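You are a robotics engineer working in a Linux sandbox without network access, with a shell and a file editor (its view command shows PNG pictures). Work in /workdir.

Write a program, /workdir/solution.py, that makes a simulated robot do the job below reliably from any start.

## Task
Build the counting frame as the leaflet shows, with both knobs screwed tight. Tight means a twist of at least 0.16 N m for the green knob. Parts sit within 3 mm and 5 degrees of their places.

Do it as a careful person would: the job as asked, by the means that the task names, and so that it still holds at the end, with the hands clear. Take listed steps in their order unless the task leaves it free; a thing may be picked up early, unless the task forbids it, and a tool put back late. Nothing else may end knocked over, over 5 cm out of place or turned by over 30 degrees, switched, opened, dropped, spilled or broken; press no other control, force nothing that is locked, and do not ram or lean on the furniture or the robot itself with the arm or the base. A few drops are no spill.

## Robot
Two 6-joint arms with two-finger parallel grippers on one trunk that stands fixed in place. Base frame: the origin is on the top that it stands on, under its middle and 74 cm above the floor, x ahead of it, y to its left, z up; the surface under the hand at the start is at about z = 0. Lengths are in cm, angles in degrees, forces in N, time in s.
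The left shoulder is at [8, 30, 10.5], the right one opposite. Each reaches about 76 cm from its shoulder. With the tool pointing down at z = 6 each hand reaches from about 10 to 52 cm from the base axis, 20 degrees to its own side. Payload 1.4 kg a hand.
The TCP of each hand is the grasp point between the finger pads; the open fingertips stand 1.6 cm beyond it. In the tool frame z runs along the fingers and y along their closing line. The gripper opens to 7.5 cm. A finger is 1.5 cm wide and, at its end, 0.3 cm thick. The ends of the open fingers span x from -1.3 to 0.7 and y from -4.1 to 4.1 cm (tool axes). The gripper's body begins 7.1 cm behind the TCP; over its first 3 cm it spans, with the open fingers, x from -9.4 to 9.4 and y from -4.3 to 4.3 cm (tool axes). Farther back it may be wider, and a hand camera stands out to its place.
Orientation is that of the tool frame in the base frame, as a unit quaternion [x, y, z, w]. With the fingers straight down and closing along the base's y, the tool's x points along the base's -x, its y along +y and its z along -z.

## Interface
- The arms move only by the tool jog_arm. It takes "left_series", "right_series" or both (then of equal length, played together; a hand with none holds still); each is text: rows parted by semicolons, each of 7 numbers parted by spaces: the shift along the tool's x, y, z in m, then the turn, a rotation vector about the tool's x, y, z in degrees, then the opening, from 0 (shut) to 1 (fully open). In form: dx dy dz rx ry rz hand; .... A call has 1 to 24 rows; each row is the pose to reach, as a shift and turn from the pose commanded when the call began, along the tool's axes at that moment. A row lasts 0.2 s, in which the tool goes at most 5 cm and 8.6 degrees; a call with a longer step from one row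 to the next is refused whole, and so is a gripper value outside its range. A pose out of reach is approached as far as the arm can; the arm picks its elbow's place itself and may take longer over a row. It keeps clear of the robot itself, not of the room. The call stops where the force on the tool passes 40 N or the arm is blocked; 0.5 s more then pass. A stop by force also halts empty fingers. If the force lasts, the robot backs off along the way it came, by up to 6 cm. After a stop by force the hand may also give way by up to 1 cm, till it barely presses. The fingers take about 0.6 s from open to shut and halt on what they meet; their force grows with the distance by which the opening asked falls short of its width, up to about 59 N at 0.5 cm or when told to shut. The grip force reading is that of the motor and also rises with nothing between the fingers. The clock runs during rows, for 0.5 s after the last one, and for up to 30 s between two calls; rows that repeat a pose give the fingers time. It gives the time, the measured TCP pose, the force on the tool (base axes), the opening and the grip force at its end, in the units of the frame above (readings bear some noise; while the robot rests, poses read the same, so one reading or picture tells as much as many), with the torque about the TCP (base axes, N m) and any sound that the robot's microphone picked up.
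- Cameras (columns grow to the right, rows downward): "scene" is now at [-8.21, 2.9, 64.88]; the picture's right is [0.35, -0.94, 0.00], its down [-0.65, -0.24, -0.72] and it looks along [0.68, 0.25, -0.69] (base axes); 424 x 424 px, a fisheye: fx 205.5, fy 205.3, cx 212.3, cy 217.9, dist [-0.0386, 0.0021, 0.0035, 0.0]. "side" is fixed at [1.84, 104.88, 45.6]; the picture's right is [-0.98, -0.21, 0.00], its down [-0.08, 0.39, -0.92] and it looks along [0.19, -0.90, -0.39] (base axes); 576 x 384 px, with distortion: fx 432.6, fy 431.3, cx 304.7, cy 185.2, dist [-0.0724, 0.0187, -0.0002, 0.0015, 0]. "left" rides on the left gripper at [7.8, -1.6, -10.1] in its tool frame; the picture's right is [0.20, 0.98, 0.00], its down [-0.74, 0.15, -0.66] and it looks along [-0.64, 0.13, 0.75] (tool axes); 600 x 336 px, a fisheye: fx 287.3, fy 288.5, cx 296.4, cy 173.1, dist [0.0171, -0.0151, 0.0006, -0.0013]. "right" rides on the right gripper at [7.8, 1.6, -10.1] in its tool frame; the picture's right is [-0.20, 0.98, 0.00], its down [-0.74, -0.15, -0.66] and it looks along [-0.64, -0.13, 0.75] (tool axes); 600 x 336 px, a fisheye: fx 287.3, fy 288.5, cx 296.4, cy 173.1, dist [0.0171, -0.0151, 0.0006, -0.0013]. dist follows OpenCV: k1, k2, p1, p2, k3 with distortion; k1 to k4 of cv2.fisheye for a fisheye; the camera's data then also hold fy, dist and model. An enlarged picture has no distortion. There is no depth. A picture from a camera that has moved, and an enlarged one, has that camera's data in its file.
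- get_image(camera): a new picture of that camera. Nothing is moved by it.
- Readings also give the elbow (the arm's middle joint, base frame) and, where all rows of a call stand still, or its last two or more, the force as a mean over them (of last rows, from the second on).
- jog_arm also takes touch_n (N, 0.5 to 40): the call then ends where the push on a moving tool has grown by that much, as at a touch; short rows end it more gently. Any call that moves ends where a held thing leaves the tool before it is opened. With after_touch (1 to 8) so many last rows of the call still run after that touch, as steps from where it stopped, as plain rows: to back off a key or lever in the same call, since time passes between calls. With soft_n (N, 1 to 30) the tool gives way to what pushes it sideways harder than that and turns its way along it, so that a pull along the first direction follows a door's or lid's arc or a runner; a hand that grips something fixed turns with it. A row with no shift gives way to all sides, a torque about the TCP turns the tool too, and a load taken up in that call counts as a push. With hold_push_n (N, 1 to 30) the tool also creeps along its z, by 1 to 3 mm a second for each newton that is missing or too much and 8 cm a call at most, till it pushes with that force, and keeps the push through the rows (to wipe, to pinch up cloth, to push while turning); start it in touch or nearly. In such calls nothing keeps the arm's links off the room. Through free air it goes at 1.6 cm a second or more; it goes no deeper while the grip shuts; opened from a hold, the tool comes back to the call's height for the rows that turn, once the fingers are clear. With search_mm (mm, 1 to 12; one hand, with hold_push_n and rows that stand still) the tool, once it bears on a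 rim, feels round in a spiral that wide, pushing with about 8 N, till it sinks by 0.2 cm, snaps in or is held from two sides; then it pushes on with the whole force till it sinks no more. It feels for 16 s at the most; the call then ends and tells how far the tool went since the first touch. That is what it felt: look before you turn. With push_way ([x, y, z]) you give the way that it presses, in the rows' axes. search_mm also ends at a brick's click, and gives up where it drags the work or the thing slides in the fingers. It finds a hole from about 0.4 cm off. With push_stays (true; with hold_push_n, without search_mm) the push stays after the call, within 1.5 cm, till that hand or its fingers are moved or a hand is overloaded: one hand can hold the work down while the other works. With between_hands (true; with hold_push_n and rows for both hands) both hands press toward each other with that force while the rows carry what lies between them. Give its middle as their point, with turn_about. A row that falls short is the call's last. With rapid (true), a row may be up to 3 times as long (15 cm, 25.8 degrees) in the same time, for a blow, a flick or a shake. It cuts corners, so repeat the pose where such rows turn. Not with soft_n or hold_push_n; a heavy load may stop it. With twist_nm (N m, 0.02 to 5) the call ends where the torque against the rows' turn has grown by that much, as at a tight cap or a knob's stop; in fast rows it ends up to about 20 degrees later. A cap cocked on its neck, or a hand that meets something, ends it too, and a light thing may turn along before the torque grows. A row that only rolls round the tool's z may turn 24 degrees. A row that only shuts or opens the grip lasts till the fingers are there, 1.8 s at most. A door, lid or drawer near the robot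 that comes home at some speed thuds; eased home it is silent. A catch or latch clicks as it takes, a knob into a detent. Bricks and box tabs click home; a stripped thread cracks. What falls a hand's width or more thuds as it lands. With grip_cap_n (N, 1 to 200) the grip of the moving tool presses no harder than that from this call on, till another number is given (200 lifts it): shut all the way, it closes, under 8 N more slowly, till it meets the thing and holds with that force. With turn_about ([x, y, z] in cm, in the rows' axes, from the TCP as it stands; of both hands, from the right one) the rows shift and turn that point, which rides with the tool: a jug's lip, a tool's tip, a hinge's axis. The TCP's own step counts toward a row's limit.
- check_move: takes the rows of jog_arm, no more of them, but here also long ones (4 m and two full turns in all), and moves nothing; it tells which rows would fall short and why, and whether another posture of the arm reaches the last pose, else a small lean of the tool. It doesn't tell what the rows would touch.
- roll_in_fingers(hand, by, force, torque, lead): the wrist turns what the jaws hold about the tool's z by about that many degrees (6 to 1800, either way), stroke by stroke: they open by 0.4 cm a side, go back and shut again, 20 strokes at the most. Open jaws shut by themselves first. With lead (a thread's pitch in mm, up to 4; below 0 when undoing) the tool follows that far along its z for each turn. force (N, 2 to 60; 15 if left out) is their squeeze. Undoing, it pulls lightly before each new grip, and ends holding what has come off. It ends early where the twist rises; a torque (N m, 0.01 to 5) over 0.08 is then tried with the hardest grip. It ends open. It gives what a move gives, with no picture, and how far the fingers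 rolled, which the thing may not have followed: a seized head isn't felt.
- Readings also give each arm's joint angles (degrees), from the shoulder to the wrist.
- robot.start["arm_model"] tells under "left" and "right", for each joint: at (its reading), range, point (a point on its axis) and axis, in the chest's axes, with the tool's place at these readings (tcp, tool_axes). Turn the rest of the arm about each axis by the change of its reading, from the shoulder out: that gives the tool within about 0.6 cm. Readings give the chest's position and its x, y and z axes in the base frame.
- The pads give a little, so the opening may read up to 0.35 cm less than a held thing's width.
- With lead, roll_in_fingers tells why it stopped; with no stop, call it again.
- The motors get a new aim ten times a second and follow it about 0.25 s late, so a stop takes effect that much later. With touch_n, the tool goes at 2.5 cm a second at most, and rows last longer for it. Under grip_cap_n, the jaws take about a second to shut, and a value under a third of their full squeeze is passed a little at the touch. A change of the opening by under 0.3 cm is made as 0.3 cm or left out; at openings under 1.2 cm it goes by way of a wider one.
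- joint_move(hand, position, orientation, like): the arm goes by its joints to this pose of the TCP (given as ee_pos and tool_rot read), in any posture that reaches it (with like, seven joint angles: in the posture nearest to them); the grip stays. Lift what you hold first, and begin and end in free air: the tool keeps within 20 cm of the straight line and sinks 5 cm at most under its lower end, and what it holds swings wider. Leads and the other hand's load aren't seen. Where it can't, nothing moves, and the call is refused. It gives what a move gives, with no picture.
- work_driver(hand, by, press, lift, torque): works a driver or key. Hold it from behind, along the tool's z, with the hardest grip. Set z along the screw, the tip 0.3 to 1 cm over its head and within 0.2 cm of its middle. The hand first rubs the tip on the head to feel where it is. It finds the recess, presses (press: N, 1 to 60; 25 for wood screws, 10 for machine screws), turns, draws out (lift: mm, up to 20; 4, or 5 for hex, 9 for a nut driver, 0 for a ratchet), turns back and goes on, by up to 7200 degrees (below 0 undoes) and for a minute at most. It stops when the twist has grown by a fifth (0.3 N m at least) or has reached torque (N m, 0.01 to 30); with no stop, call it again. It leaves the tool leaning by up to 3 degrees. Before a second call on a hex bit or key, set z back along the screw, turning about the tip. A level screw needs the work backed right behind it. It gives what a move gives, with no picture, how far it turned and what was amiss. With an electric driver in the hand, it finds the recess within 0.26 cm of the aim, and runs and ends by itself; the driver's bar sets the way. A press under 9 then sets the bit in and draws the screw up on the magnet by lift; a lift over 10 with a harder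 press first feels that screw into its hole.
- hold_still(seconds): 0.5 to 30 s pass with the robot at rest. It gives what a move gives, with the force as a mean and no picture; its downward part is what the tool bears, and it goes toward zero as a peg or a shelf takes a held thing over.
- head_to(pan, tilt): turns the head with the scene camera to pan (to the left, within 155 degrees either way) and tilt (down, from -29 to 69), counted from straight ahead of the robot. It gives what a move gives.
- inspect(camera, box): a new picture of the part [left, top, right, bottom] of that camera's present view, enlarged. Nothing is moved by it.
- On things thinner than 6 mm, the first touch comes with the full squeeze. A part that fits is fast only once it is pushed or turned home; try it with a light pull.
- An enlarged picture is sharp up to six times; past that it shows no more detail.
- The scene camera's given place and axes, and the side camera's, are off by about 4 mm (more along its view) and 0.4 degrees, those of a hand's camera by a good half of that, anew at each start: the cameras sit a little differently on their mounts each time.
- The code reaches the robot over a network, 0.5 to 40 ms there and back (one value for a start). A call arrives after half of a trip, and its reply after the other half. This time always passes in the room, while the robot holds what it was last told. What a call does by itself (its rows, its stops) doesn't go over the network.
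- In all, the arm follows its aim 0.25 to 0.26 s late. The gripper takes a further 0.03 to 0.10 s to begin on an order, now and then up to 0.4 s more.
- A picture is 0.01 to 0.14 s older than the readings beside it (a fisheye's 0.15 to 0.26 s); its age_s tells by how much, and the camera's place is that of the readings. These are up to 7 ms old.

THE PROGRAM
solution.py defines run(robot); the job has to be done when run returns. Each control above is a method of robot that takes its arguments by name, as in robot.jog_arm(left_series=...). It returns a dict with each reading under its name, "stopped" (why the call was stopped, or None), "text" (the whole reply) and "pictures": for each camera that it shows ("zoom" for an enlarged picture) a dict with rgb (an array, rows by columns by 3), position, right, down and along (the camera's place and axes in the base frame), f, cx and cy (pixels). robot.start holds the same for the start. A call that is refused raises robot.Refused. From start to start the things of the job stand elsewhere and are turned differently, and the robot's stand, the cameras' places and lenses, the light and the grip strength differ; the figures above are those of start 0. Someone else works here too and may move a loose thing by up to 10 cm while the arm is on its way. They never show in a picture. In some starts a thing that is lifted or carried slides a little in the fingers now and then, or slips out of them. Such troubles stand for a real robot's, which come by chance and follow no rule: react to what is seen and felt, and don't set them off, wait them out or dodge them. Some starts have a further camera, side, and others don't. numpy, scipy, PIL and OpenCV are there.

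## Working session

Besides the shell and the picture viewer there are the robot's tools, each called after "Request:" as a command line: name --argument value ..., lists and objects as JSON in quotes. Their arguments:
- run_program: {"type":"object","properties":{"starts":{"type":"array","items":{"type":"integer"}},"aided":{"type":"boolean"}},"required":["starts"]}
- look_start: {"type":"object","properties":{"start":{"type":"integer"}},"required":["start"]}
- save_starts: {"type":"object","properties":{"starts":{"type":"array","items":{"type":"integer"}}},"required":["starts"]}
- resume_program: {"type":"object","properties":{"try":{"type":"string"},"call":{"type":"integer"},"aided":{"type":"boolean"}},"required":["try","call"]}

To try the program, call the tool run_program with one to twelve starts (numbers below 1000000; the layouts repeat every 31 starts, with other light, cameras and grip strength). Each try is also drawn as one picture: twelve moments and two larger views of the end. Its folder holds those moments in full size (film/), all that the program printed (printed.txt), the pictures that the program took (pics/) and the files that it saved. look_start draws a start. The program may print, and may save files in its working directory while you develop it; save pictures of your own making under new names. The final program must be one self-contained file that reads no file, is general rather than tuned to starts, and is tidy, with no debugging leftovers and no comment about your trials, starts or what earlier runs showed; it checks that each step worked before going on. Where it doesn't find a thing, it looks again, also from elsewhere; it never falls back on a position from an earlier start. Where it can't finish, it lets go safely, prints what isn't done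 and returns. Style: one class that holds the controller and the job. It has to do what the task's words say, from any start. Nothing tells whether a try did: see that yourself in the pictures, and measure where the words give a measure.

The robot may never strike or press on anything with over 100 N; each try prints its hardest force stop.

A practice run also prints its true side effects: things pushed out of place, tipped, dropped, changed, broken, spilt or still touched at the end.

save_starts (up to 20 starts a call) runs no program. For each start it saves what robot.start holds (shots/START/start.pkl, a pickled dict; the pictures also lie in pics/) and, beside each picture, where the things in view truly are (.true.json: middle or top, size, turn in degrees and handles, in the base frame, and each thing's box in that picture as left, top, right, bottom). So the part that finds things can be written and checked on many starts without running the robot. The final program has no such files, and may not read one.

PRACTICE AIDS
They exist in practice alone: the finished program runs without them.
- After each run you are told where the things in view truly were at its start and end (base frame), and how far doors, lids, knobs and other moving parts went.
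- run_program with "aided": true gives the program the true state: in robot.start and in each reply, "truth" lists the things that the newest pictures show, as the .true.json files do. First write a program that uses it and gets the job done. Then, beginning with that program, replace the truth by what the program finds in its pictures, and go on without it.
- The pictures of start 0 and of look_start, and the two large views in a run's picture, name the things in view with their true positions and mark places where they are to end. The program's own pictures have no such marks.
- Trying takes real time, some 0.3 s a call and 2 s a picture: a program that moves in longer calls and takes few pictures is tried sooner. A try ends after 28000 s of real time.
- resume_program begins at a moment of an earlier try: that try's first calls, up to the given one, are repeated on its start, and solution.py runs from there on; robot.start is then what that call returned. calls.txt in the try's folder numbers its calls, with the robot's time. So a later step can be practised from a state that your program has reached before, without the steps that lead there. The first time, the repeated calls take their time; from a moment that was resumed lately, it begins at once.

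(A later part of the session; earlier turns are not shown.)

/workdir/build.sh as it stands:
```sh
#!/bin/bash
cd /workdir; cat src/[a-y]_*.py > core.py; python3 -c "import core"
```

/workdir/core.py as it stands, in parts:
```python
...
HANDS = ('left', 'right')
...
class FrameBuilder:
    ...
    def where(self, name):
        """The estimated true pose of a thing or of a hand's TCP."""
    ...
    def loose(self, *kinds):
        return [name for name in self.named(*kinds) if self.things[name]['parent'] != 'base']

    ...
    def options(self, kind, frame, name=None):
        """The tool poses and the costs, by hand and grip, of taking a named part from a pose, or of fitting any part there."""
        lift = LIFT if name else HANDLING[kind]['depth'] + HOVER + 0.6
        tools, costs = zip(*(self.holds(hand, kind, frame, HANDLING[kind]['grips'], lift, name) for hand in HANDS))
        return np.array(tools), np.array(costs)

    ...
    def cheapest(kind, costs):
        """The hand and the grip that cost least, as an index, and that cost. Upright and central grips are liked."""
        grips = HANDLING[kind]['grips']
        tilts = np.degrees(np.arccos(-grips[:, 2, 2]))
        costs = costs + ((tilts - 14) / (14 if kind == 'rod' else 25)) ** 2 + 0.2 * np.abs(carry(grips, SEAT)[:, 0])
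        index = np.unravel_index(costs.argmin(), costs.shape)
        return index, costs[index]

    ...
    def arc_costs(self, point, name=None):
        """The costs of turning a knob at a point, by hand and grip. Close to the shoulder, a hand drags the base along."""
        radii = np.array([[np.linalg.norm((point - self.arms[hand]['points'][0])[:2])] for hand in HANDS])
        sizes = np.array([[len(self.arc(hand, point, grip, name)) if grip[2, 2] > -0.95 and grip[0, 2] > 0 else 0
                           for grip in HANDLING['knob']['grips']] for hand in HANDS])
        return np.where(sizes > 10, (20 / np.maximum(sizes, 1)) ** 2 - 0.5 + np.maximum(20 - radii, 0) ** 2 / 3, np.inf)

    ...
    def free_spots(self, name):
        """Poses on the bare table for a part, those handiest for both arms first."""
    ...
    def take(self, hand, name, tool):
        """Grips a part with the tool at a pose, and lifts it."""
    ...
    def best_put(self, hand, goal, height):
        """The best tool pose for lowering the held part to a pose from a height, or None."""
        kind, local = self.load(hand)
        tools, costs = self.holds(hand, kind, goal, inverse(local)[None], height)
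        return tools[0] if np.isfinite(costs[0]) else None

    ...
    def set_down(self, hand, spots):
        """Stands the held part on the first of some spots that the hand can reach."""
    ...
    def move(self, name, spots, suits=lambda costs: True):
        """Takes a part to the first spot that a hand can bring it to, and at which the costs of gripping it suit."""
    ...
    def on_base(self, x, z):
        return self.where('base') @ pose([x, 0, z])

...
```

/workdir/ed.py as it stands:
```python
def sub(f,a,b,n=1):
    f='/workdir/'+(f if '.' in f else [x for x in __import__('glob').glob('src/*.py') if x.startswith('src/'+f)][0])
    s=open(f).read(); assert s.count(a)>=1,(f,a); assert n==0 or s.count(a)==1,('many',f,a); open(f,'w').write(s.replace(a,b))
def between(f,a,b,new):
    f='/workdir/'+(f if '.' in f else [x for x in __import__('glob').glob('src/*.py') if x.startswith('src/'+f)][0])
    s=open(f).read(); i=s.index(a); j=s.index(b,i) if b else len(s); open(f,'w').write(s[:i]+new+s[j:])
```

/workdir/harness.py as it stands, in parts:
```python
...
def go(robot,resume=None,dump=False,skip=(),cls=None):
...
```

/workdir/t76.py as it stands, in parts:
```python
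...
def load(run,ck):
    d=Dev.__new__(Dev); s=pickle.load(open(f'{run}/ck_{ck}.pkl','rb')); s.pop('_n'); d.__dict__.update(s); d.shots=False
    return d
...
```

```bash
cd /workdir && cat t76.py | head -40; cat src/e_plan.py
```

```text
import sys,json,pickle,glob
from harness import *
from PIL import Image
def load(run,ck):
    d=Dev.__new__(Dev); s=pickle.load(open(f'{run}/ck_{ck}.pkl','rb')); s.pop('_n'); d.__dict__.update(s); d.shots=False
    return d
def view(d,run,name,eye='scene'):
    j=json.load(open(f'{run}/pics/{name}.json')); j['rgb']=np.array(Image.open(f'{run}/pics/{name}.png').convert('RGB'))
    return d.make_view(eye,j)
if __name__=='__main__':
    run='runs/051_start297'; d=load(run,729)
    views=[view(d,run,'737_scene')]+[view(d,run,f'{i}_zoom') for i in range(738,744)]
    chart=d.chart(views)
    for name,t in d.things.items():
        if t['kind'] in STOCK: d.blank_out(chart,name)
    print(d.where('leaflet').round(2))
    edge=pattern('wood',pose(),range(0,180,3),0.7,[1,1,0,0,0,3],lattice(LENGTHWISE,[-.5,.5],[.6,2.6]),lattice(LENGTHWISE,[-2.2,2.2],[0,3.2])[[0]*0+list(range(36))],lattice([-13.1,13.1],[0],[.6,1.6,2.6]))
    for n,p in (('flat',PATTERNS['rail']),('edge',edge)):
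        fit,f=d.match(chart,p); print(n,fit,f[:3,3],heading(f[:3,0]))
    sc=chart['screened'].copy(); chart['screened'][:]=0
    for n,p in (('flat',PATTERNS['rail']),('edge',edge)):
        fit,f=d.match(chart,p); print('unscreened',n,fit,f[:3,3],heading(f[:3,0]))
    im=np.dstack([chart['paints']['wood']]*3)*255; im[...,2]=np.maximum(im[...,2],sc*120)
    cv2.imwrite('/tmp/c.png',im.transpose(1,0,2)[::-1,::-1].astype(np.uint8))
    # ---- Planning ------------------------------------------------------------------------

    def arm_balls(self, hand, angles, opening=None, load=None):
        """Balls (x, y, z, radius) that cover the arm and the hand, the latter with its load (kind, pose in hand)."""
        arm = self.arms[hand]
        links = self.chain(hand, np.reshape(angles, (-1, 6)))
        joints = self.joint_axes(hand, links)[1]
        limbs = []
        for first, second, count, radius in ((0, 0, 1, 3.5), (1, 1, 1, 5.8), (1, 2, 8, 3.8), (2, 3, 8, 3.6), (3, 4, 3, 3.8)):
            part = np.linspace(0, 1, count)[:, None]
            centres = joints[:, first, None] * (1 - part) + joints[:, second, None] * part
            limbs.append(np.dstack([centres, np.full(centres.shape[:2], radius)]))
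        half = (self.width(hand) if opening is None else opening) / 2
        lens = self.things[hand + ' eye']['pose']
        camera = carry(lens, [0, 0, -1.1])
        balls = [(*camera, 1.9)] + [(-4.4, 0, z, 3.3) for z in (-12, -15, -18)]
        balls += [(*(camera + part * ([-2, 0, -15] - camera)), 1.0) for part in np.linspace(0.2, 0.7, 6)]
        balls += [(x, y, -8.6, 1.6) for x in (-7.8, -4.4, -1.0) for y in (-3.2, 0, 3.2)]
        for side in (-1, 1):
            balls += [(x, side * (half + r), z, r) for x, z, r in (
                (0.25, 1.4, 0.2), (-0.45, 1.4, 0.2), (0.3, 0.4, 0.25), (-1.2, 0.4, 0.25), (0.35, -0.8, 0.35),
                (-0.9, -0.8, 0.35), (-2.1, -0.8, 0.35), (0.2, -2.3, 0.6), (-1.5, -2.3, 0.6), (-3.1, -2.3, 0.6),
                (0, -4.2, 1.0), (-2.1, -4.2, 1.0), (-4.2, -4.2, 1.0), (-0.2, -6.3, 1.3), (-3, -6.3, 1.3),
                (-5.8, -6.3, 1.3), (-8.4, -6.9, 1.2))]
        if load is not None:
            kind, grip = load
            if kind == 'rod':
                balls += [(*carry(grip, [0, 0, z]), 0.5) for z in np.linspace(0.5, ROD_LENGTH - 0.5, 13)]
            elif 'rail' in kind:
                balls += [(*carry(grip, [x, y, 0.85]), 0.9) for x in np.linspace(-11, 11, 15) for y in (-0.8, 0.8)]
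            else:
                balls.append((*grip[:3, 3], 1.45))
        balls = np.array(balls)
        centres = carry(links[:, 5] @ arm['tool'], balls[:, :3])
        return np.hstack(limbs), np.dstack([centres, np.broadcast_to(balls[:, 3], centres.shape[:2])])

    def load(self, hand):
        thing = self.things.get(self.arms[hand]['held'])
        return thing and (thing['kind'], thing['pose'])

    @staticmethod
    def distance(frame, part, points):
        """How far points lie outside the box round a solid."""
        beyond = np.abs(carry(inverse(frame), points) - part['middle']) - part['half']
        return np.linalg.norm(np.maximum(beyond, 0), axis=-1) + np.minimum(beyond.max(-1), 0)

    def clearance(self, hand, angles, opening=None, load=None, ignore=(), alone=False):
        """For each posture, the least gap to the table, the things on it and the robot itself."""
        def gap(first, second):
            distance = np.linalg.norm(first[:, :, None, :3] - second[:, None, :, :3], axis=3)
            return (distance - first[:, :, None, 3] - second[:, None, :, 3]).min((1, 2))

        limbs, tool = self.arm_balls(hand, angles, opening, load)
        balls = np.hstack([limbs[:, 3:], tool])
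        bulk = np.hstack([limbs[:, 3:], tool[:, :BODY_BALLS], tool[:, BODY_BALLS::3]])
        gaps = [gap(bulk, MAST[None]) - 1, gap(tool, limbs[:, 1:9]) - 0.4 + 0.2 * min(self.setbacks, 3)]
        if 'table' not in ignore:
            gaps.append((balls[..., 2] - balls[..., 3]).min(1))
        other = HANDS[hand == 'left']
        other_limbs, other_tool = self.arm_balls(other, self.true_angles(other), load=self.load(other))
        gaps.append(gap(bulk, other_limbs[:, :2] if alone else np.hstack([other_limbs, other_tool[:, ::2]])) - 1)
        for name, frame, part in self.placed_solids():
            if name not in ignore and self.things[name]['parent'] not in HANDS:
                slack = 0.5 * min(self.setbacks, 2) * (name == 'leaflet')       # its solid is thicker than it is
                gaps.append((self.distance(frame, part, balls[..., :3]) - balls[..., 3]).min(1) + slack)
        return np.min(gaps, axis=0)

    def subdivide(self, hand, corners, step):
        """Postures along straight joint moves, so that no part of the hand goes much over a step between two."""
        path = []
        for first, second in zip(corners, corners[1:]):
            ends = self.tool_pose(hand, np.linspace(first, second, 5))
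            shift = np.linalg.norm(np.diff(ends[:, :3, 3], axis=0), axis=1).sum()
            angle = np.linalg.norm(turn_vector(ends[1:, :3, :3] @ ends[:-1, :3, :3].transpose(0, 2, 1)), axis=1).sum()
            count = int(max(shift, angle / 2.2, np.abs(second - first).max() / 3) / step) + 1
            path.append(np.linspace(first, second, count + 1)[1:])
        return np.vstack(path)

    def route(self, hand, goal):
        """Corners of a clear way, in joint space, from here to a posture."""
        arm, load, start = self.arms[hand], self.load(hand), self.true_angles(hand)
        ends = np.array([start, goal])
        needs = np.minimum(self.clearance(hand, ends, load=load) - 0.15, 1.5)
        end_points = self.tool_pose(hand, ends)[:, :3, 3]

        def clear(first, second):
            for step in (5.0, 1.2):
                path = self.subdivide(hand, [first, second], step)
                away = np.linalg.norm(self.tool_pose(hand, path)[:, None, :3, 3] - end_points, axis=2)
                need = np.minimum((needs + 0.15 * np.maximum(away - 1, 0)).min(1), 1.5)
                if np.any(self.clearance(hand, path, load=load) < need):
                    return False
            return True

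        if clear(start, goal):
            return [start, goal]
        # Otherwise the hand rises at both ends, and further corners are drawn at random.
        nodes, lifts = [start, goal], (3, 6, 10, 14, 18)
        for end, frame in zip(ends, self.tool_pose(hand, ends)):
            raised = pose(frame[:3, 3] + np.outer(lifts, UP), frame[:3, :3])
            nodes += list(np.clip(self.solve(hand, raised, end)[0], arm['low'] + arm['bias'], arm['high'] + arm['bias']))
        nodes, known = np.array(nodes), {}
        for attempt in range(8):
            if attempt:
                part = self.random.random((25, 1))
                extra = start + part * (goal - start) + [0, -12, -12, -5, 0, 0]
                extra += self.random.normal(size=(25, 6)) * (8 + 3 * attempt) * [1, 1, 1, 1, 0.5, 0.7]
                nodes = np.vstack([nodes, np.clip(extra, arm['low'] + arm['bias'], arm['high'] + arm['bias'])])
            usable = np.append([True, True], self.clearance(hand, nodes[2:], load=load) > max(needs.min(), 0.3))
            lengths = np.linalg.norm((nodes[:, None] - nodes) * [1, 1, 1, 0.7, 0.5, 0.3], axis=2) + 5
            lengths[~usable] = lengths[:, ~usable] = np.inf
            for _ in range(60):
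                for (first, second), free in known.items():
                    if not free:
                        lengths[first, second] = lengths[second, first] = np.inf
                before = shortest_path(lengths, indices=1, return_predecessors=True)[1]
                if before[0] < 0:
                    break
                order = [0]
                while order[-1] != 1:
                    order.append(before[order[-1]])
                for leg in zip(order, order[1:]):
                    if leg not in known:
                        known[leg] = clear(*nodes[list(leg)])
                    if not known[leg]:
                        break
                else:
                    return list(nodes[order])
        raise RuntimeError(f'no clear way for the {hand} hand')

    def travel(self, hand, goal):
        """Takes the hand, clear of everything, to a tool pose or a posture."""
        arm = self.arms[hand]
        if np.ndim(goal) == 2:
            angles, margins = self.solve(hand, goal)
            if margins[0] < -2.5:
                raise RuntimeError(f'the {hand} hand cannot reach {goal[:3, 3].round(1)}')
            goal = angles[0]
        else:
            goal = np.clip(goal, arm['low'] + arm['bias'], arm['high'] + arm['bias'])
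        self.follow(hand, self.subdivide(hand, self.route(hand, goal), 2.0 if arm['held'] else 2.8), ease=True)
```

```bash
cd /workdir && cat src/g_survey.py src/c_motion.py
```

```text
    # ---- Finding the things --------------------------------------------------------------

    def chart(self, views):
        """Pieces views from one place together into a plan of the table's plane, with a map for each paint."""
        camera = self.where(views[0]['eye'] + ' eye')
        xs, ys = np.meshgrid(np.arange(-12, 80, CHART_STEP), np.arange(-78, 86, CHART_STEP))
        points = np.dstack([xs, ys, np.zeros_like(xs)])
        ahead = unit(points - camera[:3, 3]) @ camera[:3, 2] > 0.45
        paints = {pattern['paint']: np.zeros(xs.shape, np.float32) for pattern in PATTERNS.values()}
        for view in sorted(views, key=lambda view: view['focal'][0]):
            pixels = self.project(view, camera, points)
            seen = ahead & np.all((pixels > 1) & (pixels < view['size'] - 2), axis=2)
            for paint, image in paints.items():
                image[seen] = self.sample(self.paint_map(view, paint), pixels)[seen]
        return dict(views=views, eye=camera[:3, 3], corner=points[0, 0, :2], paints=paints,
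                    screened=np.zeros(xs.shape, np.float32))

    @staticmethod
    def on_chart(chart, points):
        """The pixels of a chart at which points appear."""
        eye = chart['eye']
        scale = eye[2] / np.maximum(eye[2] - points[:, 2:], 1)
        return (eye[:2] + scale * (points[:, :2] - eye[:2]) - chart['corner']) / CHART_STEP

    def blank_out(self, chart, name):
        """Marks what a thing covers on a chart as neither here nor there.

        Things may reach up in front of the leaflet, so it only rules out the places that it screens.
        """
        for part in SHAPES[self.things[name]['kind']]:
            grown = part['middle'] + (part['points'] - part['middle']) * (1 + 0.3 / part['half'])
            hull = cv2.convexHull(self.on_chart(chart, carry(self.where(name), grown)).round().astype(np.int32))
            covered = cv2.fillConvexPoly(np.zeros(chart['paints']['wood'].shape, np.uint8), hull, 1) > 0
            if name == 'leaflet':
                chart['screened'][covered] = 1
            else:
                for image in chart['paints'].values():
                    image[covered] = np.minimum(image[covered], 0.2)

    def match(self, chart, pattern):
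        """The pose on the table at which a pattern fits a chart best, and how well it fits, up to 1."""
        corner, step, size = np.array([-4.0, -60.0, 0]), 0.4, (160, 325)

        def total(image, points, weights):
            origins = self.on_chart(chart, points)
            scales = self.on_chart(chart, points + [step, 0, 0])[:, 0] - origins[:, 0]
            return sum(weight * cv2.warpAffine(image, np.array([[k, 0, u], [0, k, v]]), size,
                                               flags=cv2.INTER_LINEAR | cv2.WARP_INVERSE_MAP)
                       for weight, k, (u, v) in zip(np.float32(weights), scales, origins))

        margin = 2.5 * (self.setbacks > 0)      # what has fallen may lie right at the leaflet's foot
        best, screened = (-1.0, None), total(chart['screened'], corner[None] + [-margin, 0, 1], [1])
        for yaw in pattern['yaws']:
            points = carry(upright(corner, yaw), pattern['points'])
            score = total(chart['paints'][pattern['paint']], points, pattern['weights']) - screened
            _, _, _, cell = cv2.minMaxLoc(cv2.GaussianBlur(score, (0, 0), 0.7))
            if score[cell[::-1]] > best[0]:
                best = (float(score[cell[::-1]]), upright(corner + step * np.append(cell, 0), yaw) @ pattern['rest'])
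        return best

    def wanting(self):
        """The kinds of which some have not been found."""
        return [kind for kind, count in STOCK.items() if len(self.named(kind)) < count or kind in self.adrift]

    def find_one(self, chart, kind):
        """Enters a thing of a kind in the filter, if a chart shows one. Returns the names entered."""
        pattern, name, before = PATTERNS[kind], self.spare_name(kind), self.snapshot()
        fit, frame = self.match(chart, pattern)
        if fit < pattern['least']:
            return []
        self.put(name, kind, frame, pattern['spread'])
        view = max(chart['views'], key=lambda view: (len(self.outline(view, [name])['points']), view['focal'][0]))
        support, frame = self.track(view, [name]).get(name, (0, 0)), self.where(name)
        self.restore(before)
        if self.belief(*support) < 0.25:
            return []
        self.put(name, kind, frame, pattern['spread'])
        return [name]

    def find_base(self, chart):
        """Tries the base where it last stood and where a chart shows its like. Returns the names entered."""
        matches = [self.match(chart, PATTERNS[kind]) for kind in ['base'] + ['frame'] * len(self.fitted('rail'))]
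        frames = [frame for fit, frame in matches if fit > PATTERNS['base']['least']]
        if 'base' in self.things:
            last = self.where('base')
            frames = [last] + [frame @ upright([0, 0, 0], 180 * (frame[:3, 0] @ last[:3, 0] < 0)) for frame in frames]
        before, best, seen = self.snapshot(), (0.35, None), []
        for frame in frames:
            if any(np.abs(frame - other).max() < 1.5 for other in seen):
                continue
            self.put('base', 'base', frame, PATTERNS['base']['spread'])
            view = self.picture('scene', self.corners('base'))
            support = self.track(view)
            seen.append(self.where('base'))
            if self.belief(*support.get('base', (0, 0))) > best[0]:
                best = (self.belief(*support['base']), (view, support, self.snapshot()))
            self.restore(before)
        if best[1] is None:
            return []
        view, support, after = best[1]
        self.restore(after)
        self.adrift.discard('base')
        self.read_base(view, support)
        return ['base'] + self.fitted()

    def find_things(self, views):
        """Enters in the filter those of the wanting things that some views from one place show."""
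        chart = self.chart(views)
        for name, thing in self.things.items():
            if thing['kind'] in STOCK and not {name, thing['parent']} & self.adrift:
                self.blank_out(chart, name)
        for kind in STOCK:
            while kind in self.wanting():
                found = self.find_base(chart) if kind == 'base' else self.find_one(chart, kind)
                if not found:
                    break
                for name in found:
                    self.blank_out(chart, name)
        for view in views:
            self.track(view)

    def vantage(self, hand, points):
        """A posture, high over the table, from which a hand's camera looks well down on most of some points."""
        def worth(camera):
            pixels = self.project(self.lenses[hand], camera, points) / self.lenses[hand]['size']
            seen = np.all((pixels > 0.08) & (pixels < [0.92, 0.6]), axis=1)
            return np.mean(seen * (1 + unit(camera[:3, 3] - points)[:, 2]))

        postures = self.random.uniform(*LOOKOUTS, (1000, 6))
        tools = self.tool_pose(hand, postures)
        usable = (tools[:, 2, 3] > 24) & (self.clearance(hand, postures) > 3)
        return postures[np.argmax(usable * [worth(camera) for camera in tools @ self.things[hand + ' eye']['pose']])]

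    def gauge(self, hand):
        """Learns an arm's errors from views of the base, which cannot be taken for anything else."""
        slot = self.slots[hand, 'bias']
        for _ in range(3):
            if self.cov[slot, slot].max() < 1.5 ** 2:
                break
            self.travel(hand, self.vantage(hand, carry(self.where('base'), lattice(LENGTHWISE, [-4, 4], [0, 4, 16]))))
            view, before = self.picture(hand), self.snapshot()
            if self.belief(*self.track(view).get('base', (0, 0))) < 0.45:
                self.restore(before)
        self.park(hand)

    def survey(self):
        """With the arms out of the way, finds anew all that stands on the table; with a part in hand, just the base.

        What the head does not find is looked for with the hands' cameras.
        """
        for hand in HANDS:
            self.park(hand)
        for name in self.named(*HANDLING):
            if name != 'base' and self.things[name]['parent'] is None and not self.carrying():
                del self.things[name]
        self.adrift = {'base'} & set(self.things)
        self.turn_head([35, 5, 0])
        tiles = [lattice([x - 15, x + 15], [y - 21, y + 21], [0]) for x in (17, 43) for y in (-35, 5, 45)]
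        self.find_things([self.picture('scene')] + [self.picture('scene', tile) for tile in tiles])
        self.place_stands()
        free = [hand for hand in HANDS if not self.arms[hand]['held']]
        for hand in free if 'base' not in self.wanting() else ():
            self.gauge(hand)
        for y, hand in product((0, 25, 45), free):
            if set(self.wanting()) <= {'leaflet'}:
                break
            side = np.sign(self.arms[hand]['points'][0, 1])
            self.travel(hand, self.vantage(hand, lattice(range(15, 50, 8), side * y + np.arange(-20, 21, 8), [0, 12])))
            self.look(hand)
            self.find_things([self.picture(hand)])
            self.place_stands()
            self.park(hand)
        if 'base' in self.wanting():
            raise RuntimeError('the base was not found')

    def place_stands(self):
        """Puts the rods' holder and the beads' tray under their parts, unless they stand there already."""
        for stand, kinds in (('holder', ['rod']), ('tray', COLOURS)):
            points = np.array([self.where(name)[:3, 3] for name in self.named(*kinds) if not self.things[name]['parent']])
            if stand not in self.things and len(points) > 0.8 * sum(STOCK[kind] for kind in kinds):
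                middle, sides, yaw = cv2.minAreaRect(points[:, :2].astype(np.float32))
                self.things[stand] = dict(kind=stand, parent=None, pose=upright([*middle, 0], yaw + 90 * (sides[0] < sides[1])))

    def read_base(self, view, support):
        """Finds out from a tracked view which parts are on the base, and which way round it stands."""
        for name in self.fitted():
            if self.belief(*support.get(name, (0, 0))) < 0.18:
                del self.things[name]
        if not self.fitted():
            self.read_digits(view)
        for kind, x, z in self.vacant():
            if kind not in self.wanting():
                break
            name = self.spare_name(kind)
            self.put_on_base(name, kind, x, z)
            if not self.shows(view, name, 0.37 if kind == 'rail' else 0.3):        # other edges may pass for the rail's
                del self.things[name]
                break
        for kind, x, _ in self.vacant():
            if kind == 'knob':
                self.turned[x] = 0
                self.tight.discard(x)

    def read_digits(self, view):
        """Turns the base's frame so that the digits are on its -y side."""
        camera, solids, inks = self.where('scene eye'), self.placed_solids(), []
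        for side in (-1, 1):
            patches = [lattice(x + np.linspace(-0.6, 0.6, 9), side * np.linspace(2.1, 3.3, 9), [PLATE_TOP + 0.1]) for _, _, x in ROWS]
            points = carry(self.where('base'), np.vstack(patches))
            points = points[~self.hidden(camera[:3, 3], points + 0.2 * UP, solids, -1)]
            levels = self.sample(view['level'], self.project(view, camera, points)[None])
            inks.append(np.percentile(levels, 75) - np.percentile(levels, 8))
        if inks[1] > inks[0]:
            half_turn = upright([0, 0, 0], 180)
            self.things['base']['pose'] = self.things['base']['pose'] @ half_turn
            signs = np.ones(len(self.cov))
            signs[self.slots['base']] = [-1, -1, 1, -1, -1, 1]
            self.cov = self.cov * np.outer(signs, signs)

    # ---- Motion --------------------------------------------------------------------------

    def read_pose(self, hand):
        return pose(self.reading[hand + '_ee_pos'], Rotation.from_quat(self.reading[hand + '_tool_rot']).as_matrix())

    def width(self, hand):
        return self.reading[hand + '_gripper_width']

    def take_reading(self, reply, moved=None):
        self.reading = reply
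        for hand, arm in self.arms.items():
            # The TCP is read more finely than the joints, so it sets their last digit.
            coarse = np.array(reply[hand + '_joint angles'])[JOINTS]
            position = reply[hand + '_ee_pos']
            angles = self.motor_angles(hand, pose(position, self.motor_pose(hand, coarse)[:3, :3]), coarse)
            if hand == moved:
                # A joint that has moved has taken up its play anew.
                kept = 0.94 * np.exp(-np.abs(angles - arm['angles']) / 8)
                slot = self.slots[hand, 'play']
                self.cov[slot, :] *= kept[:, None]
                self.cov[:, slot] *= kept
                self.cov[slot, slot] += PLAY ** 2 * (1 - kept ** 2)
                arm['play'] = arm['play'] * kept
            arm['angles'] = angles
            for kind, side in (('finger+', 0.5), ('finger-', -0.5)):
                self.things[f'{hand} {kind}']['pose'] = pose([0, side * self.width(hand), 0])

    def send(self, hand, commands, rest=1, **options):
        """Plays commanded tool poses as rows. Tells whether the robot's own body has left room for them."""
        arm, poses = self.arms[hand], []
        for goal in commands:
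            last = poses[-1] if poses else arm['command']
            step = inverse(last) @ goal
            shift, vector = step[:3, 3], turn_vector(step[:3, :3])
            count = int(max(np.linalg.norm(shift) / 4.8, np.linalg.norm(vector) / 8.3)) + 1
            poses += [last @ pose(shift * i / count, turn(vector * i / count)) for i in range(1, count + 1)]
        poses += [poses[-1]] * rest
        while poses:
            steps = inverse(arm['command']) @ np.array(poses[:24])
            vectors = turn_vector(steps[:, :3, :3])
            count = int(np.argmax(np.append(np.linalg.norm(vectors, axis=1) > 150, True)))
            rows = np.column_stack([steps[:, :3, 3] / 100, vectors, np.full(len(steps), arm['opening'] / FULL_OPENING)])
            text = '; '.join(' '.join(f'{value:.6f}' for value in row) for row in rows[:count])
            reply = self.robot.jog_arm(**{hand + '_series': text}, **options)
            self.take_reading(reply, hand)
            arm['command'], poses = poses[count - 1], poses[count:]
            cut_short = reply['stopped'] or 'out of reach' in reply['text']
            for each in HANDS if reply['stopped'] else [hand] * cut_short:
                self.halt(each)
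            self.check_load(hand)
            if cut_short and "robot's body" in reply['text']:
                return False
            if reply['stopped'] or cut_short and poses:
                raise RuntimeError(f'the {hand} hand was stopped')
        return True

    def halt(self, hand):
        """Commands the pose that the hand has. Rows count from that pose, and a stop leaves it in doubt for both."""
        self.arms[hand].update(command=self.read_pose(hand), way=np.zeros(6))
        position, orientation, angles = (self.reading[f'{hand}_{key}'] for key in ('ee_pos', 'tool_rot', 'joint angles'))
        self.take_reading(self.robot.joint_move(hand=hand, position=position, orientation=orientation, like=angles), hand)

    def check_load(self, hand):
        name = self.arms[hand]['held']
        if name and self.width(hand) < 0.6 * HANDLING[self.things[name]['kind']]['width']:
            self.release(hand)
            raise RuntimeError(f'the {name} has slipped out of the {hand} hand')

    def friction(self, hand, angles, push=0):
        """By how much each joint trails its command, and how far it gives under the arm's weight and a downward push."""
        links = self.chain(hand, angles)
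        axes, points = self.joint_axes(hand, links)
        reach = ((points[2] + points[3]) / 2 - points[1]) @ np.cross(axes[1], UP)
        torques = -push * np.cross(axes, carry(links[5] @ self.arms[hand]['tool'], SEAT) - points)[:, 2] / 100
        return (np.array([0.41, 0.43 + 0.042 * abs(reach), 0.94, 0.93, 0.82, 0.76]),
                np.array([0, -0.01 * reach, -0.2, 0, -0.05, 0]) + self.arms[hand]['trim'] + np.degrees(torques / STIFFNESS))

    def follow(self, hand, path, ease=False, push=0, **options):
        """Moves through true joint angles, pushing down with a force; each command leads its joint by its lag."""
        arm = self.arms[hand]
        path = np.vstack([arm['angles'], np.reshape(path, (-1, 6)) - arm['bias'] - arm['play']])
        if ease:
            path = np.vstack([path[:-1], path[-2] + np.outer([0.5, 0.8, 0.95, 1], path[-1] - path[-2])])
        mark, commands = arm['angles'].copy(), []
        for angles in path[1:]:
            moved = np.abs(angles - mark) > 0.15
            arm['way'], mark = np.where(moved, np.sign(angles - mark), arm['way']), np.where(moved, angles, mark)
            lag, sag = self.friction(hand, angles, push)
            commands.append(angles + sag + arm['way'] * lag)
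        steps = np.diff(np.vstack([path, path[-1]]), axis=0)
        commands = np.vstack([commands + DELAY * (steps[:-1] + steps[1:]) / 2, commands[-1]])
        commands = np.clip(commands, arm['low'] - JOINT_MARGIN + 0.5, arm['high'] + JOINT_MARGIN - 0.5)
        if not self.send(hand, self.motor_pose(hand, commands), 0, **options):
            arm['snags'].append(self.motor_pose(hand, path[-1]))
            raise RuntimeError(f"the {hand} hand has come too near the robot's body")

    def levers(self, hand, point):
        """How far a point that the hand carries goes for a degree of each joint."""
        axes, points = self.joint_axes(hand, self.chain(hand, self.true_angles(hand)))
        return np.radians(np.cross(axes, point - points))

    def astray(self, hand, posture, points):
        """How far carried points are off the arc on which the shoulder takes them to a posture."""
        error = (posture - self.true_angles(hand)) * (1 - SHOULDER)
        return max(np.linalg.norm(np.cross(error @ levers, unit(levers[1])))
                   for levers in (self.levers(hand, point) for point in points))

    def settle(self, hand, posture, points, within):
        """Rocks all joints but the shoulder into a posture with a dying swing, which friction cannot hold up."""
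        arm = self.arms[hand]
        levers = self.levers(hand, np.mean(points, axis=0))
        signs = np.array([1, 0, 1, -1, -np.sign(levers[0] @ levers[4]), 1])
        swing = np.append(np.linspace(3.2, 0.9, 12) * (-1.0) ** np.arange(12), 0)
        start = arm['angles']
        for _ in range(4):
            if self.astray(hand, posture, points) < within and not arm['way'].any():
                break
            wanted = np.where(SHOULDER, start, posture - arm['bias'] - arm['play'])
            lag, sag = self.friction(hand, wanted)
            arm['way'] = np.zeros(6)
            if not self.send(hand, self.motor_pose(hand, wanted + sag + np.outer(swing, signs * lag)), 0):
                self.follow(hand, wanted + arm['bias'] + arm['play'], ease=True)       # there is no room to swing
                break
            arm['trim'] = np.clip(arm['trim'] + 0.6 * (wanted - arm['angles']) * (1 - SHOULDER), -0.5, 0.5)

    def nod(self, hand, angle):
        """Turns the shoulder alone to a true angle. Returns how far short of it the TCP has stopped, downward."""
        arm = self.arms[hand]
        command = self.motor_angles(hand, arm['command'], arm['angles'])
        change = angle - self.true_angles(hand)[1]
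        lag, sag = self.friction(hand, arm['angles'])
        lever = np.linalg.norm(self.levers(hand, self.where(hand)[:3, 3])[1])
        commands = np.tile(command, (int(abs(change) * lever / 0.4) + 1, 1))
        commands[:, 1] = arm['angles'][1] + sag[1] + np.sign(change) * lag[1] + np.linspace(0, change, len(commands) + 1)[1:]
        self.send(hand, self.motor_pose(hand, commands))
        return (angle - self.true_angles(hand)[1]) * lever

    def line(self, hand, goal, step):
        """True joint angles along the straight way from here to a tool pose."""
        start = self.where(hand)
        shift, vector = goal[:3, 3] - start[:3, 3], turn_vector(goal[:3, :3] @ start[:3, :3].T)
        count = int(max(np.linalg.norm(shift) / step, np.linalg.norm(vector) / (3 * step))) + 1
        part = np.arange(1, count + 1)[:, None] / count
        poses = pose(start[:3, 3] + part * shift, turn(part * vector) @ start[:3, :3])
        path, margins = self.solve(hand, poses, self.true_angles(hand))
        if margins.min() < -2.5:
            raise RuntimeError(f'the {hand} hand cannot reach {goal[:3, 3].round(1)}')
        return path

    def glide(self, hand, goal, step=0.8):
        self.follow(hand, self.line(hand, goal, step))

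    def set_opening(self, hand, opening):
        self.arms[hand]['opening'] = opening
        self.send(hand, [self.arms[hand]['command']], 0)
```

```bash
cd /workdir && cat > t78.py <<'EOF'
from t76 import *
for run,ck,ck2 in (('runs/052_start289',544,572),('runs/052_start292',553,573)):
    d=load(run,ck); x=9.8
    put=d.arc_costs(d.on_base(x,KNOB_SEATED)[:3,3]); print('put',put.round(1))
    put=put+d.setbacks*d.random.random(put.shape)
    name=d.loose('knob')[0]
    tools,takes=d.options('knob',d.where(name),name); print('takes',takes.round(1))
    spots=d.free_spots(name)
    e=load(run,ck2)
    n=0
    for i,spot in enumerate(spots[:25]):
        costs=d.options('knob',spot,name)[1]
        index,cost=d.cheapest('knob',takes+costs)
        ok=np.isfinite(cost) and d.cheapest('knob',costs+put)[1]<put.min()+3
        print(i,spot[:3,3],index,round(cost,1),costs[index].round(1),ok,'| best_put',e.best_put('right',spot,LIFT) is not None)
EOF
python3 t78.py
```

```text
put [[inf inf inf inf inf inf 0.9 0.4 0.4 0.3]
 [inf inf inf inf inf inf 2.8 0.9 0.4 0.4]]
takes [[inf inf inf inf inf inf inf inf inf inf]
 [1.4 2.4 inf inf inf inf inf inf inf inf]]
0 [12.   0.   1.2] (np.int64(0), np.int64(0)) inf inf False | best_put False
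1 [12.   3.   1.2] (np.int64(0), np.int64(0)) inf 4.6 False | best_put False
2 [15.   6.   1.2] (np.int64(1), np.int64(1)) 6.8 4.2 True | best_put False
3 [15.   3.   1.2] (np.int64(1), np.int64(1)) 6.3 3.7 True | best_put True
4 [12.   6.   1.2] (np.int64(0), np.int64(0)) inf 3.0 False | best_put False
5 [12.  -3.   1.2] (np.int64(0), np.int64(0)) inf inf False | best_put False
6 [15.   9.   1.2] (np.int64(0), np.int64(0)) inf 2.1 False | best_put False
7 [12.   9.   1.2] (np.int64(0), np.int64(0)) inf 2.1 False | best_put False
8 [33.  -6.   1.2] (np.int64(1), np.int64(0)) 3.8 1.7 True | best_put True
9 [15.  12.   1.2] (np.int64(0), np.int64(0)) inf 1.2 False | best_put False
10 [36.  -3.   1.2] (np.int64(1), np.int64(0)) 4.0 1.9 True | best_put True
11 [ 30.  -12.    1.2] (np.int64(1), np.int64(0)) 3.5 1.5 True | best_put True
12 [18.  12.   1.2] (np.int64(1), np.int64(1)) 5.4 2.7 True | best_put True
13 [30.  -6.   1.2] (np.int64(1), np.int64(0)) 3.7 1.6 True | best_put True
14 [12.  12.   1.2] (np.int64(1), np.int64(1)) 6.2 3.5 True | best_put True
15 [33.  -3.   1.2] (np.int64(1), np.int64(0)) 3.9 1.8 True | best_put True
16 [30.  -9.   1.2] (np.int64(1), np.int64(0)) 3.6 1.5 True | best_put True
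17 [36.   0.   1.2] (np.int64(1), np.int64(0)) 4.1 2.0 True | best_put True
18 [36.   3.   1.2] (np.int64(1), np.int64(0)) 4.2 2.2 True | best_put True
19 [33.   3.   1.2] (np.int64(1), np.int64(0)) 4.2 2.1 True | best_put True
20 [18.   9.   1.2] (np.int64(1), np.int64(1)) 4.7 2.1 True | best_put True
21 [36.   6.   1.2] (np.int64(1), np.int64(0)) 4.3 2.3 True | best_put True
22 [36.  -6.   1.2] (np.int64(1), np.int64(0)) 3.9 1.8 True | best_put True
23 [27.  -9.   1.2] (np.int64(1), np.int64(0)) 3.6 1.5 True | best_put True
24 [39.   3.   1.2] (np.int64(1), np.int64(0)) 4.4 2.3 True | best_put True
put [[inf inf inf inf inf inf inf inf 2.8 2.3]
 [inf inf inf inf inf inf 5.3 4.7 4.5 4.7]]
takes [[inf inf inf inf inf inf inf inf inf inf]
 [2.2 inf inf inf inf inf inf inf inf inf]]
0 [12.   0.   1.2] (np.int64(0), np.int64(0)) inf 3.6 False | best_put False
1 [12.   3.   1.2] (np.int64(1), np.int64(0)) 7.5 4.5 True | best_put False
2 [12.   6.   1.2] (np.int64(1), np.int64(0)) 6.2 3.3 True | best_put True
3 [12.   9.   1.2] (np.int64(1), np.int64(0)) 5.5 2.6 True | best_put True
4 [33.  -3.   1.2] (np.int64(1), np.int64(0)) 4.4 1.5 True | best_put True
5 [ 30.  -12.    1.2] (np.int64(1), np.int64(0)) 4.0 1.1 True | best_put True
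6 [33.  -9.   1.2] (np.int64(1), np.int64(0)) 4.2 1.3 True | best_put True
7 [33.  -6.   1.2] (np.int64(1), np.int64(0)) 4.3 1.4 True | best_put True
8 [ 33.  -12.    1.2] (np.int64(1), np.int64(0)) 4.1 1.2 True | best_put True
9 [30.  -3.   1.2] (np.int64(1), np.int64(0)) 4.9 2.0 False | best_put True
10 [12.  12.   1.2] (np.int64(1), np.int64(0)) 5.3 2.4 True | best_put True
11 [ 24.  -15.    1.2] (np.int64(1), np.int64(0)) 3.7 0.8 True | best_put True
12 [ 27.  -12.    1.2] (np.int64(1), np.int64(0)) 3.9 1.0 True | best_put True
13 [27.  -9.   1.2] (np.int64(1), np.int64(0)) 4.2 1.3 False | best_put True
14 [ 30.  -15.    1.2] (np.int64(1), np.int64(0)) 3.9 1.0 True | best_put True
15 [36.  -6.   1.2] (np.int64(1), np.int64(0)) 4.4 1.5 True | best_put True
16 [30.  -9.   1.2] (np.int64(1), np.int64(0)) 4.1 1.2 True | best_put True
17 [ 36.  -12.    1.2] (np.int64(1), np.int64(0)) 4.3 1.3 True | best_put True
18 [ 24.  -12.    1.2] (np.int64(1), np.int64(0)) 3.8 0.9 True | best_put True
19 [36.  -3.   1.2] (np.int64(1), np.int64(0)) 4.5 1.6 True | best_put True
20 [ 27.  -15.    1.2] (np.int64(1), np.int64(0)) 3.8 0.9 True | best_put True
21 [ 21.  -15.    1.2] (np.int64(1), np.int64(0)) 3.6 0.6 True | best_put True
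22 [36.  -9.   1.2] (np.int64(1), np.int64(0)) 4.3 1.4 True | best_put True
23 [39.  -9.   1.2] (np.int64(1), np.int64(0)) 4.5 1.6 True | best_put True
24 [30.  -6.   1.2] (np.int64(1), np.int64(0)) 4.2 1.3 False | best_put True
```

```bash
cd /workdir && cat > /tmp/e.py <<'EOF'
from ed import sub
sub('f','''    def move(self, name, spots, suits=lambda costs: True):
        """Takes a part to the first spot that a hand can bring it to, and at which the costs of gripping it suit."""
        kind = self.things[name]['kind']
        tools, takes = self.options(kind, self.where(name), name)
        for spot in spots[:60]:
            costs = self.options(kind, spot, name)[1]
            index, cost = self.cheapest(kind, takes + costs)
            if np.isfinite(cost) and suits(costs):
                self.take(HANDS[index[0]], name, tools[index])
                self.set_down(HANDS[index[0]], [spot])
                return
        raise RuntimeError(f'no hand can move the {name}')
''','''    def move(self, name, spots, suits):
        """Takes a part to the easiest of the first few spots at which the costs of gripping it suit."""
        kind, choices = self.things[name]['kind'], []
        tools, takes = self.options(kind, self.where(name), name)
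        for spot in spots[:60]:
            costs = self.options(kind, spot, name)[1]
            index, cost = self.cheapest(kind, takes + costs)
            if np.isfinite(cost) and suits(costs):
                choices.append((cost, index, spot))
            if len(choices) == 5:
                break
        if not choices:
            raise RuntimeError(f'no hand can move the {name}')
        choices.sort(key=lambda choice: choice[0])
        index = choices[0][1]
        self.take(HANDS[index[0]], name, tools[index])
        self.set_down(HANDS[index[0]], [spot for _, _, spot in choices])
''')
sub('d','''            others.append(sum(np.prod(found) for support in supports for name, found in support.items() if self.things[name]['parent'] not in HANDS))
''','''            others.append(sum(np.prod(found) for support in supports for name, found in support.items()
                              if self.things[name]['parent'] not in HANDS))
''')
EOF
PYTHONPATH=. python3 /tmp/e.py && ./build.sh && awk 'length>125' core.py | wc -l && awk 'length>130 {print length": "$0}' core.py
cat > solution.py <<'EOF'
import sys; sys.path.insert(0,'/workdir')
from harness import *
def run(robot): go(robot,resume='/workdir/runs/051_start297/ck_551.pkl',skip=('knob',))
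EOF
ls runs/051_start297/*.pkl
```

```text
14
150:                        carry(LEAFLET_REST, np.vstack([lattice([0], np.linspace(-20, 20, 9), [0.7, 2]), lattice([0], [-20.5, 20.5], [4, 7, 10, 13])])),
131:                        lattice([-1.5], np.linspace(-20, 20, 9), [0]), carry(LEAFLET_REST, lattice([0], [-23, 23], [1, 4, 7, 10]))),
131:         upright([0, 0, 0], azimuth) @ grips(*[(x, 2.5, tilt) for x in (0, -5, 5) for tilt in (14, 27)]) for azimuth in (0, 180)])),
132:                 'wood': lambda: rise(green, 0.0, 0.07) * rise(green, 0.38, 0.24) * rise(warm - np.maximum(green, 0.1), -0.02, 0.09),
133:         self.move(names[i], self.free_spots(names[i]), lambda costs: self.cheapest(kind, costs + put_costs)[1] < put_costs.min() + 3)
134:             patches = [lattice(x + np.linspace(-0.6, 0.6, 9), side * np.linspace(2.1, 3.3, 9), [PLATE_TOP + 0.1]) for _, _, x in ROWS]
133:         height, weight = (1.0, BASE_WEIGHT) if handle == 'base' else (1.5, FRAME_WEIGHT) if len(self.fitted('knob')) == 2 else (0, 0)
runs/051_start297/ck_118.pkl
runs/051_start297/ck_175.pkl
runs/051_start297/ck_217.pkl
runs/051_start297/ck_249.pkl
runs/051_start297/ck_285.pkl
runs/051_start297/ck_320.pkl
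runs/051_start297/ck_352.pkl
runs/051_start297/ck_37.pkl
runs/051_start297/ck_385.pkl
runs/051_start297/ck_415.pkl
runs/051_start297/ck_452.pkl
runs/051_start297/ck_485.pkl
runs/051_start297/ck_551.pkl
runs/051_start297/ck_595.pkl
runs/051_start297/ck_639.pkl
runs/051_start297/ck_683.pkl
runs/051_start297/ck_729.pkl
runs/051_start297/ck_78.pkl
runs/051_start297/log.pkl
```

Request:
resume_program --try "051_start297" --call 551 --aided true

```text
start 297: the program ran to its end; ended at 1098 s after 86 calls; force stops 0; side effects: none; picture: runs/053_start297/film.png
truly, at the start (base frame, cm): counting frame base middle [23.1, 3.3, 9.3], turned 11.0 degrees; wooden rod middle [27.0, -9.5, 8.5], turned -67.0 degrees; wooden rod middle [28.8, -13.7, 8.5], turned -67.0 degrees; wooden rod middle [30.5, -17.8, 8.5], turned -67.0 degrees; red wooden bead middle [28.9, 45.7, 1.8], turned -98.0 degrees; red wooden bead middle [21.7, 40.2, 1.8], turned -98.0 degrees; yellow wooden bead middle [23.4, 52.9, 1.8], turned -98.0 degrees; yellow wooden bead middle [34.4, 38.5, 1.8], turned -98.0 degrees; yellow wooden bead middle [29.7, 52.1, 1.8], turned -98.0 degrees; blue wooden bead middle [22.5, 46.6, 1.8], turned -98.0 degrees; blue wooden bead middle [28.0, 39.4, 1.8], turned -98.0 degrees; blue wooden bead middle [36.1, 51.2, 1.8], turned -98.0 degrees; blue wooden bead middle [35.2, 44.9, 1.8], turned -98.0 degrees; top rail middle [42.2, 4.8, 0.9], turned 93.0 degrees; green knob middle [29.8, 26.9, 1.2], turned -77.0 degrees; green knob middle [26.1, 18.7, 1.2], turned -106.0 degrees
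truly, at the end (base frame, cm): counting frame base middle [23.1, 3.4, 9.3], turned 11.0 degrees; wooden rod middle [23.1, 3.4, 8.7], turned -90.0 degrees; wooden rod middle [18.2, 2.4, 8.7], turned -88.0 degrees; wooden rod middle [28.0, 4.3, 8.7], turned -56.0 degrees; red wooden bead middle [18.2, 2.3, 4.1], turned 139.0 degrees; red wooden bead middle [18.2, 2.3, 6.7], turned 103.0 degrees; yellow wooden bead middle [23.1, 3.4, 6.7], turned 130.0 degrees; yellow wooden bead middle [23.1, 3.4, 9.3], turned -168.0 degrees; yellow wooden bead middle [23.1, 3.4, 4.1], turned 169.0 degrees; blue wooden bead middle [28.1, 4.3, 11.9], turned 154.0 degrees; blue wooden bead middle [28.0, 4.3, 4.1], turned -174.0 degrees; blue wooden bead middle [28.1, 4.4, 9.3], turned -158.0 degrees; blue wooden bead middle [28.1, 4.4, 6.7], turned -166.0 degrees; top rail middle [23.1, 3.4, 16.7], turned 11.0 degrees; green knob middle [29.8, 26.9, 1.2], turned -77.0 degrees; green knob middle [26.1, 18.7, 1.2], turned -106.0 degrees
Setback: a part is missing. [fit_rail('rail', 0.0, 15.8) @551]
The counting frame is built. [fit_rail('rail', 0.0, 15.8) @559]
real time 552 calls 637 t 1095.7 [fit_rail('rail', 0.0, 15.8) @559]
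```

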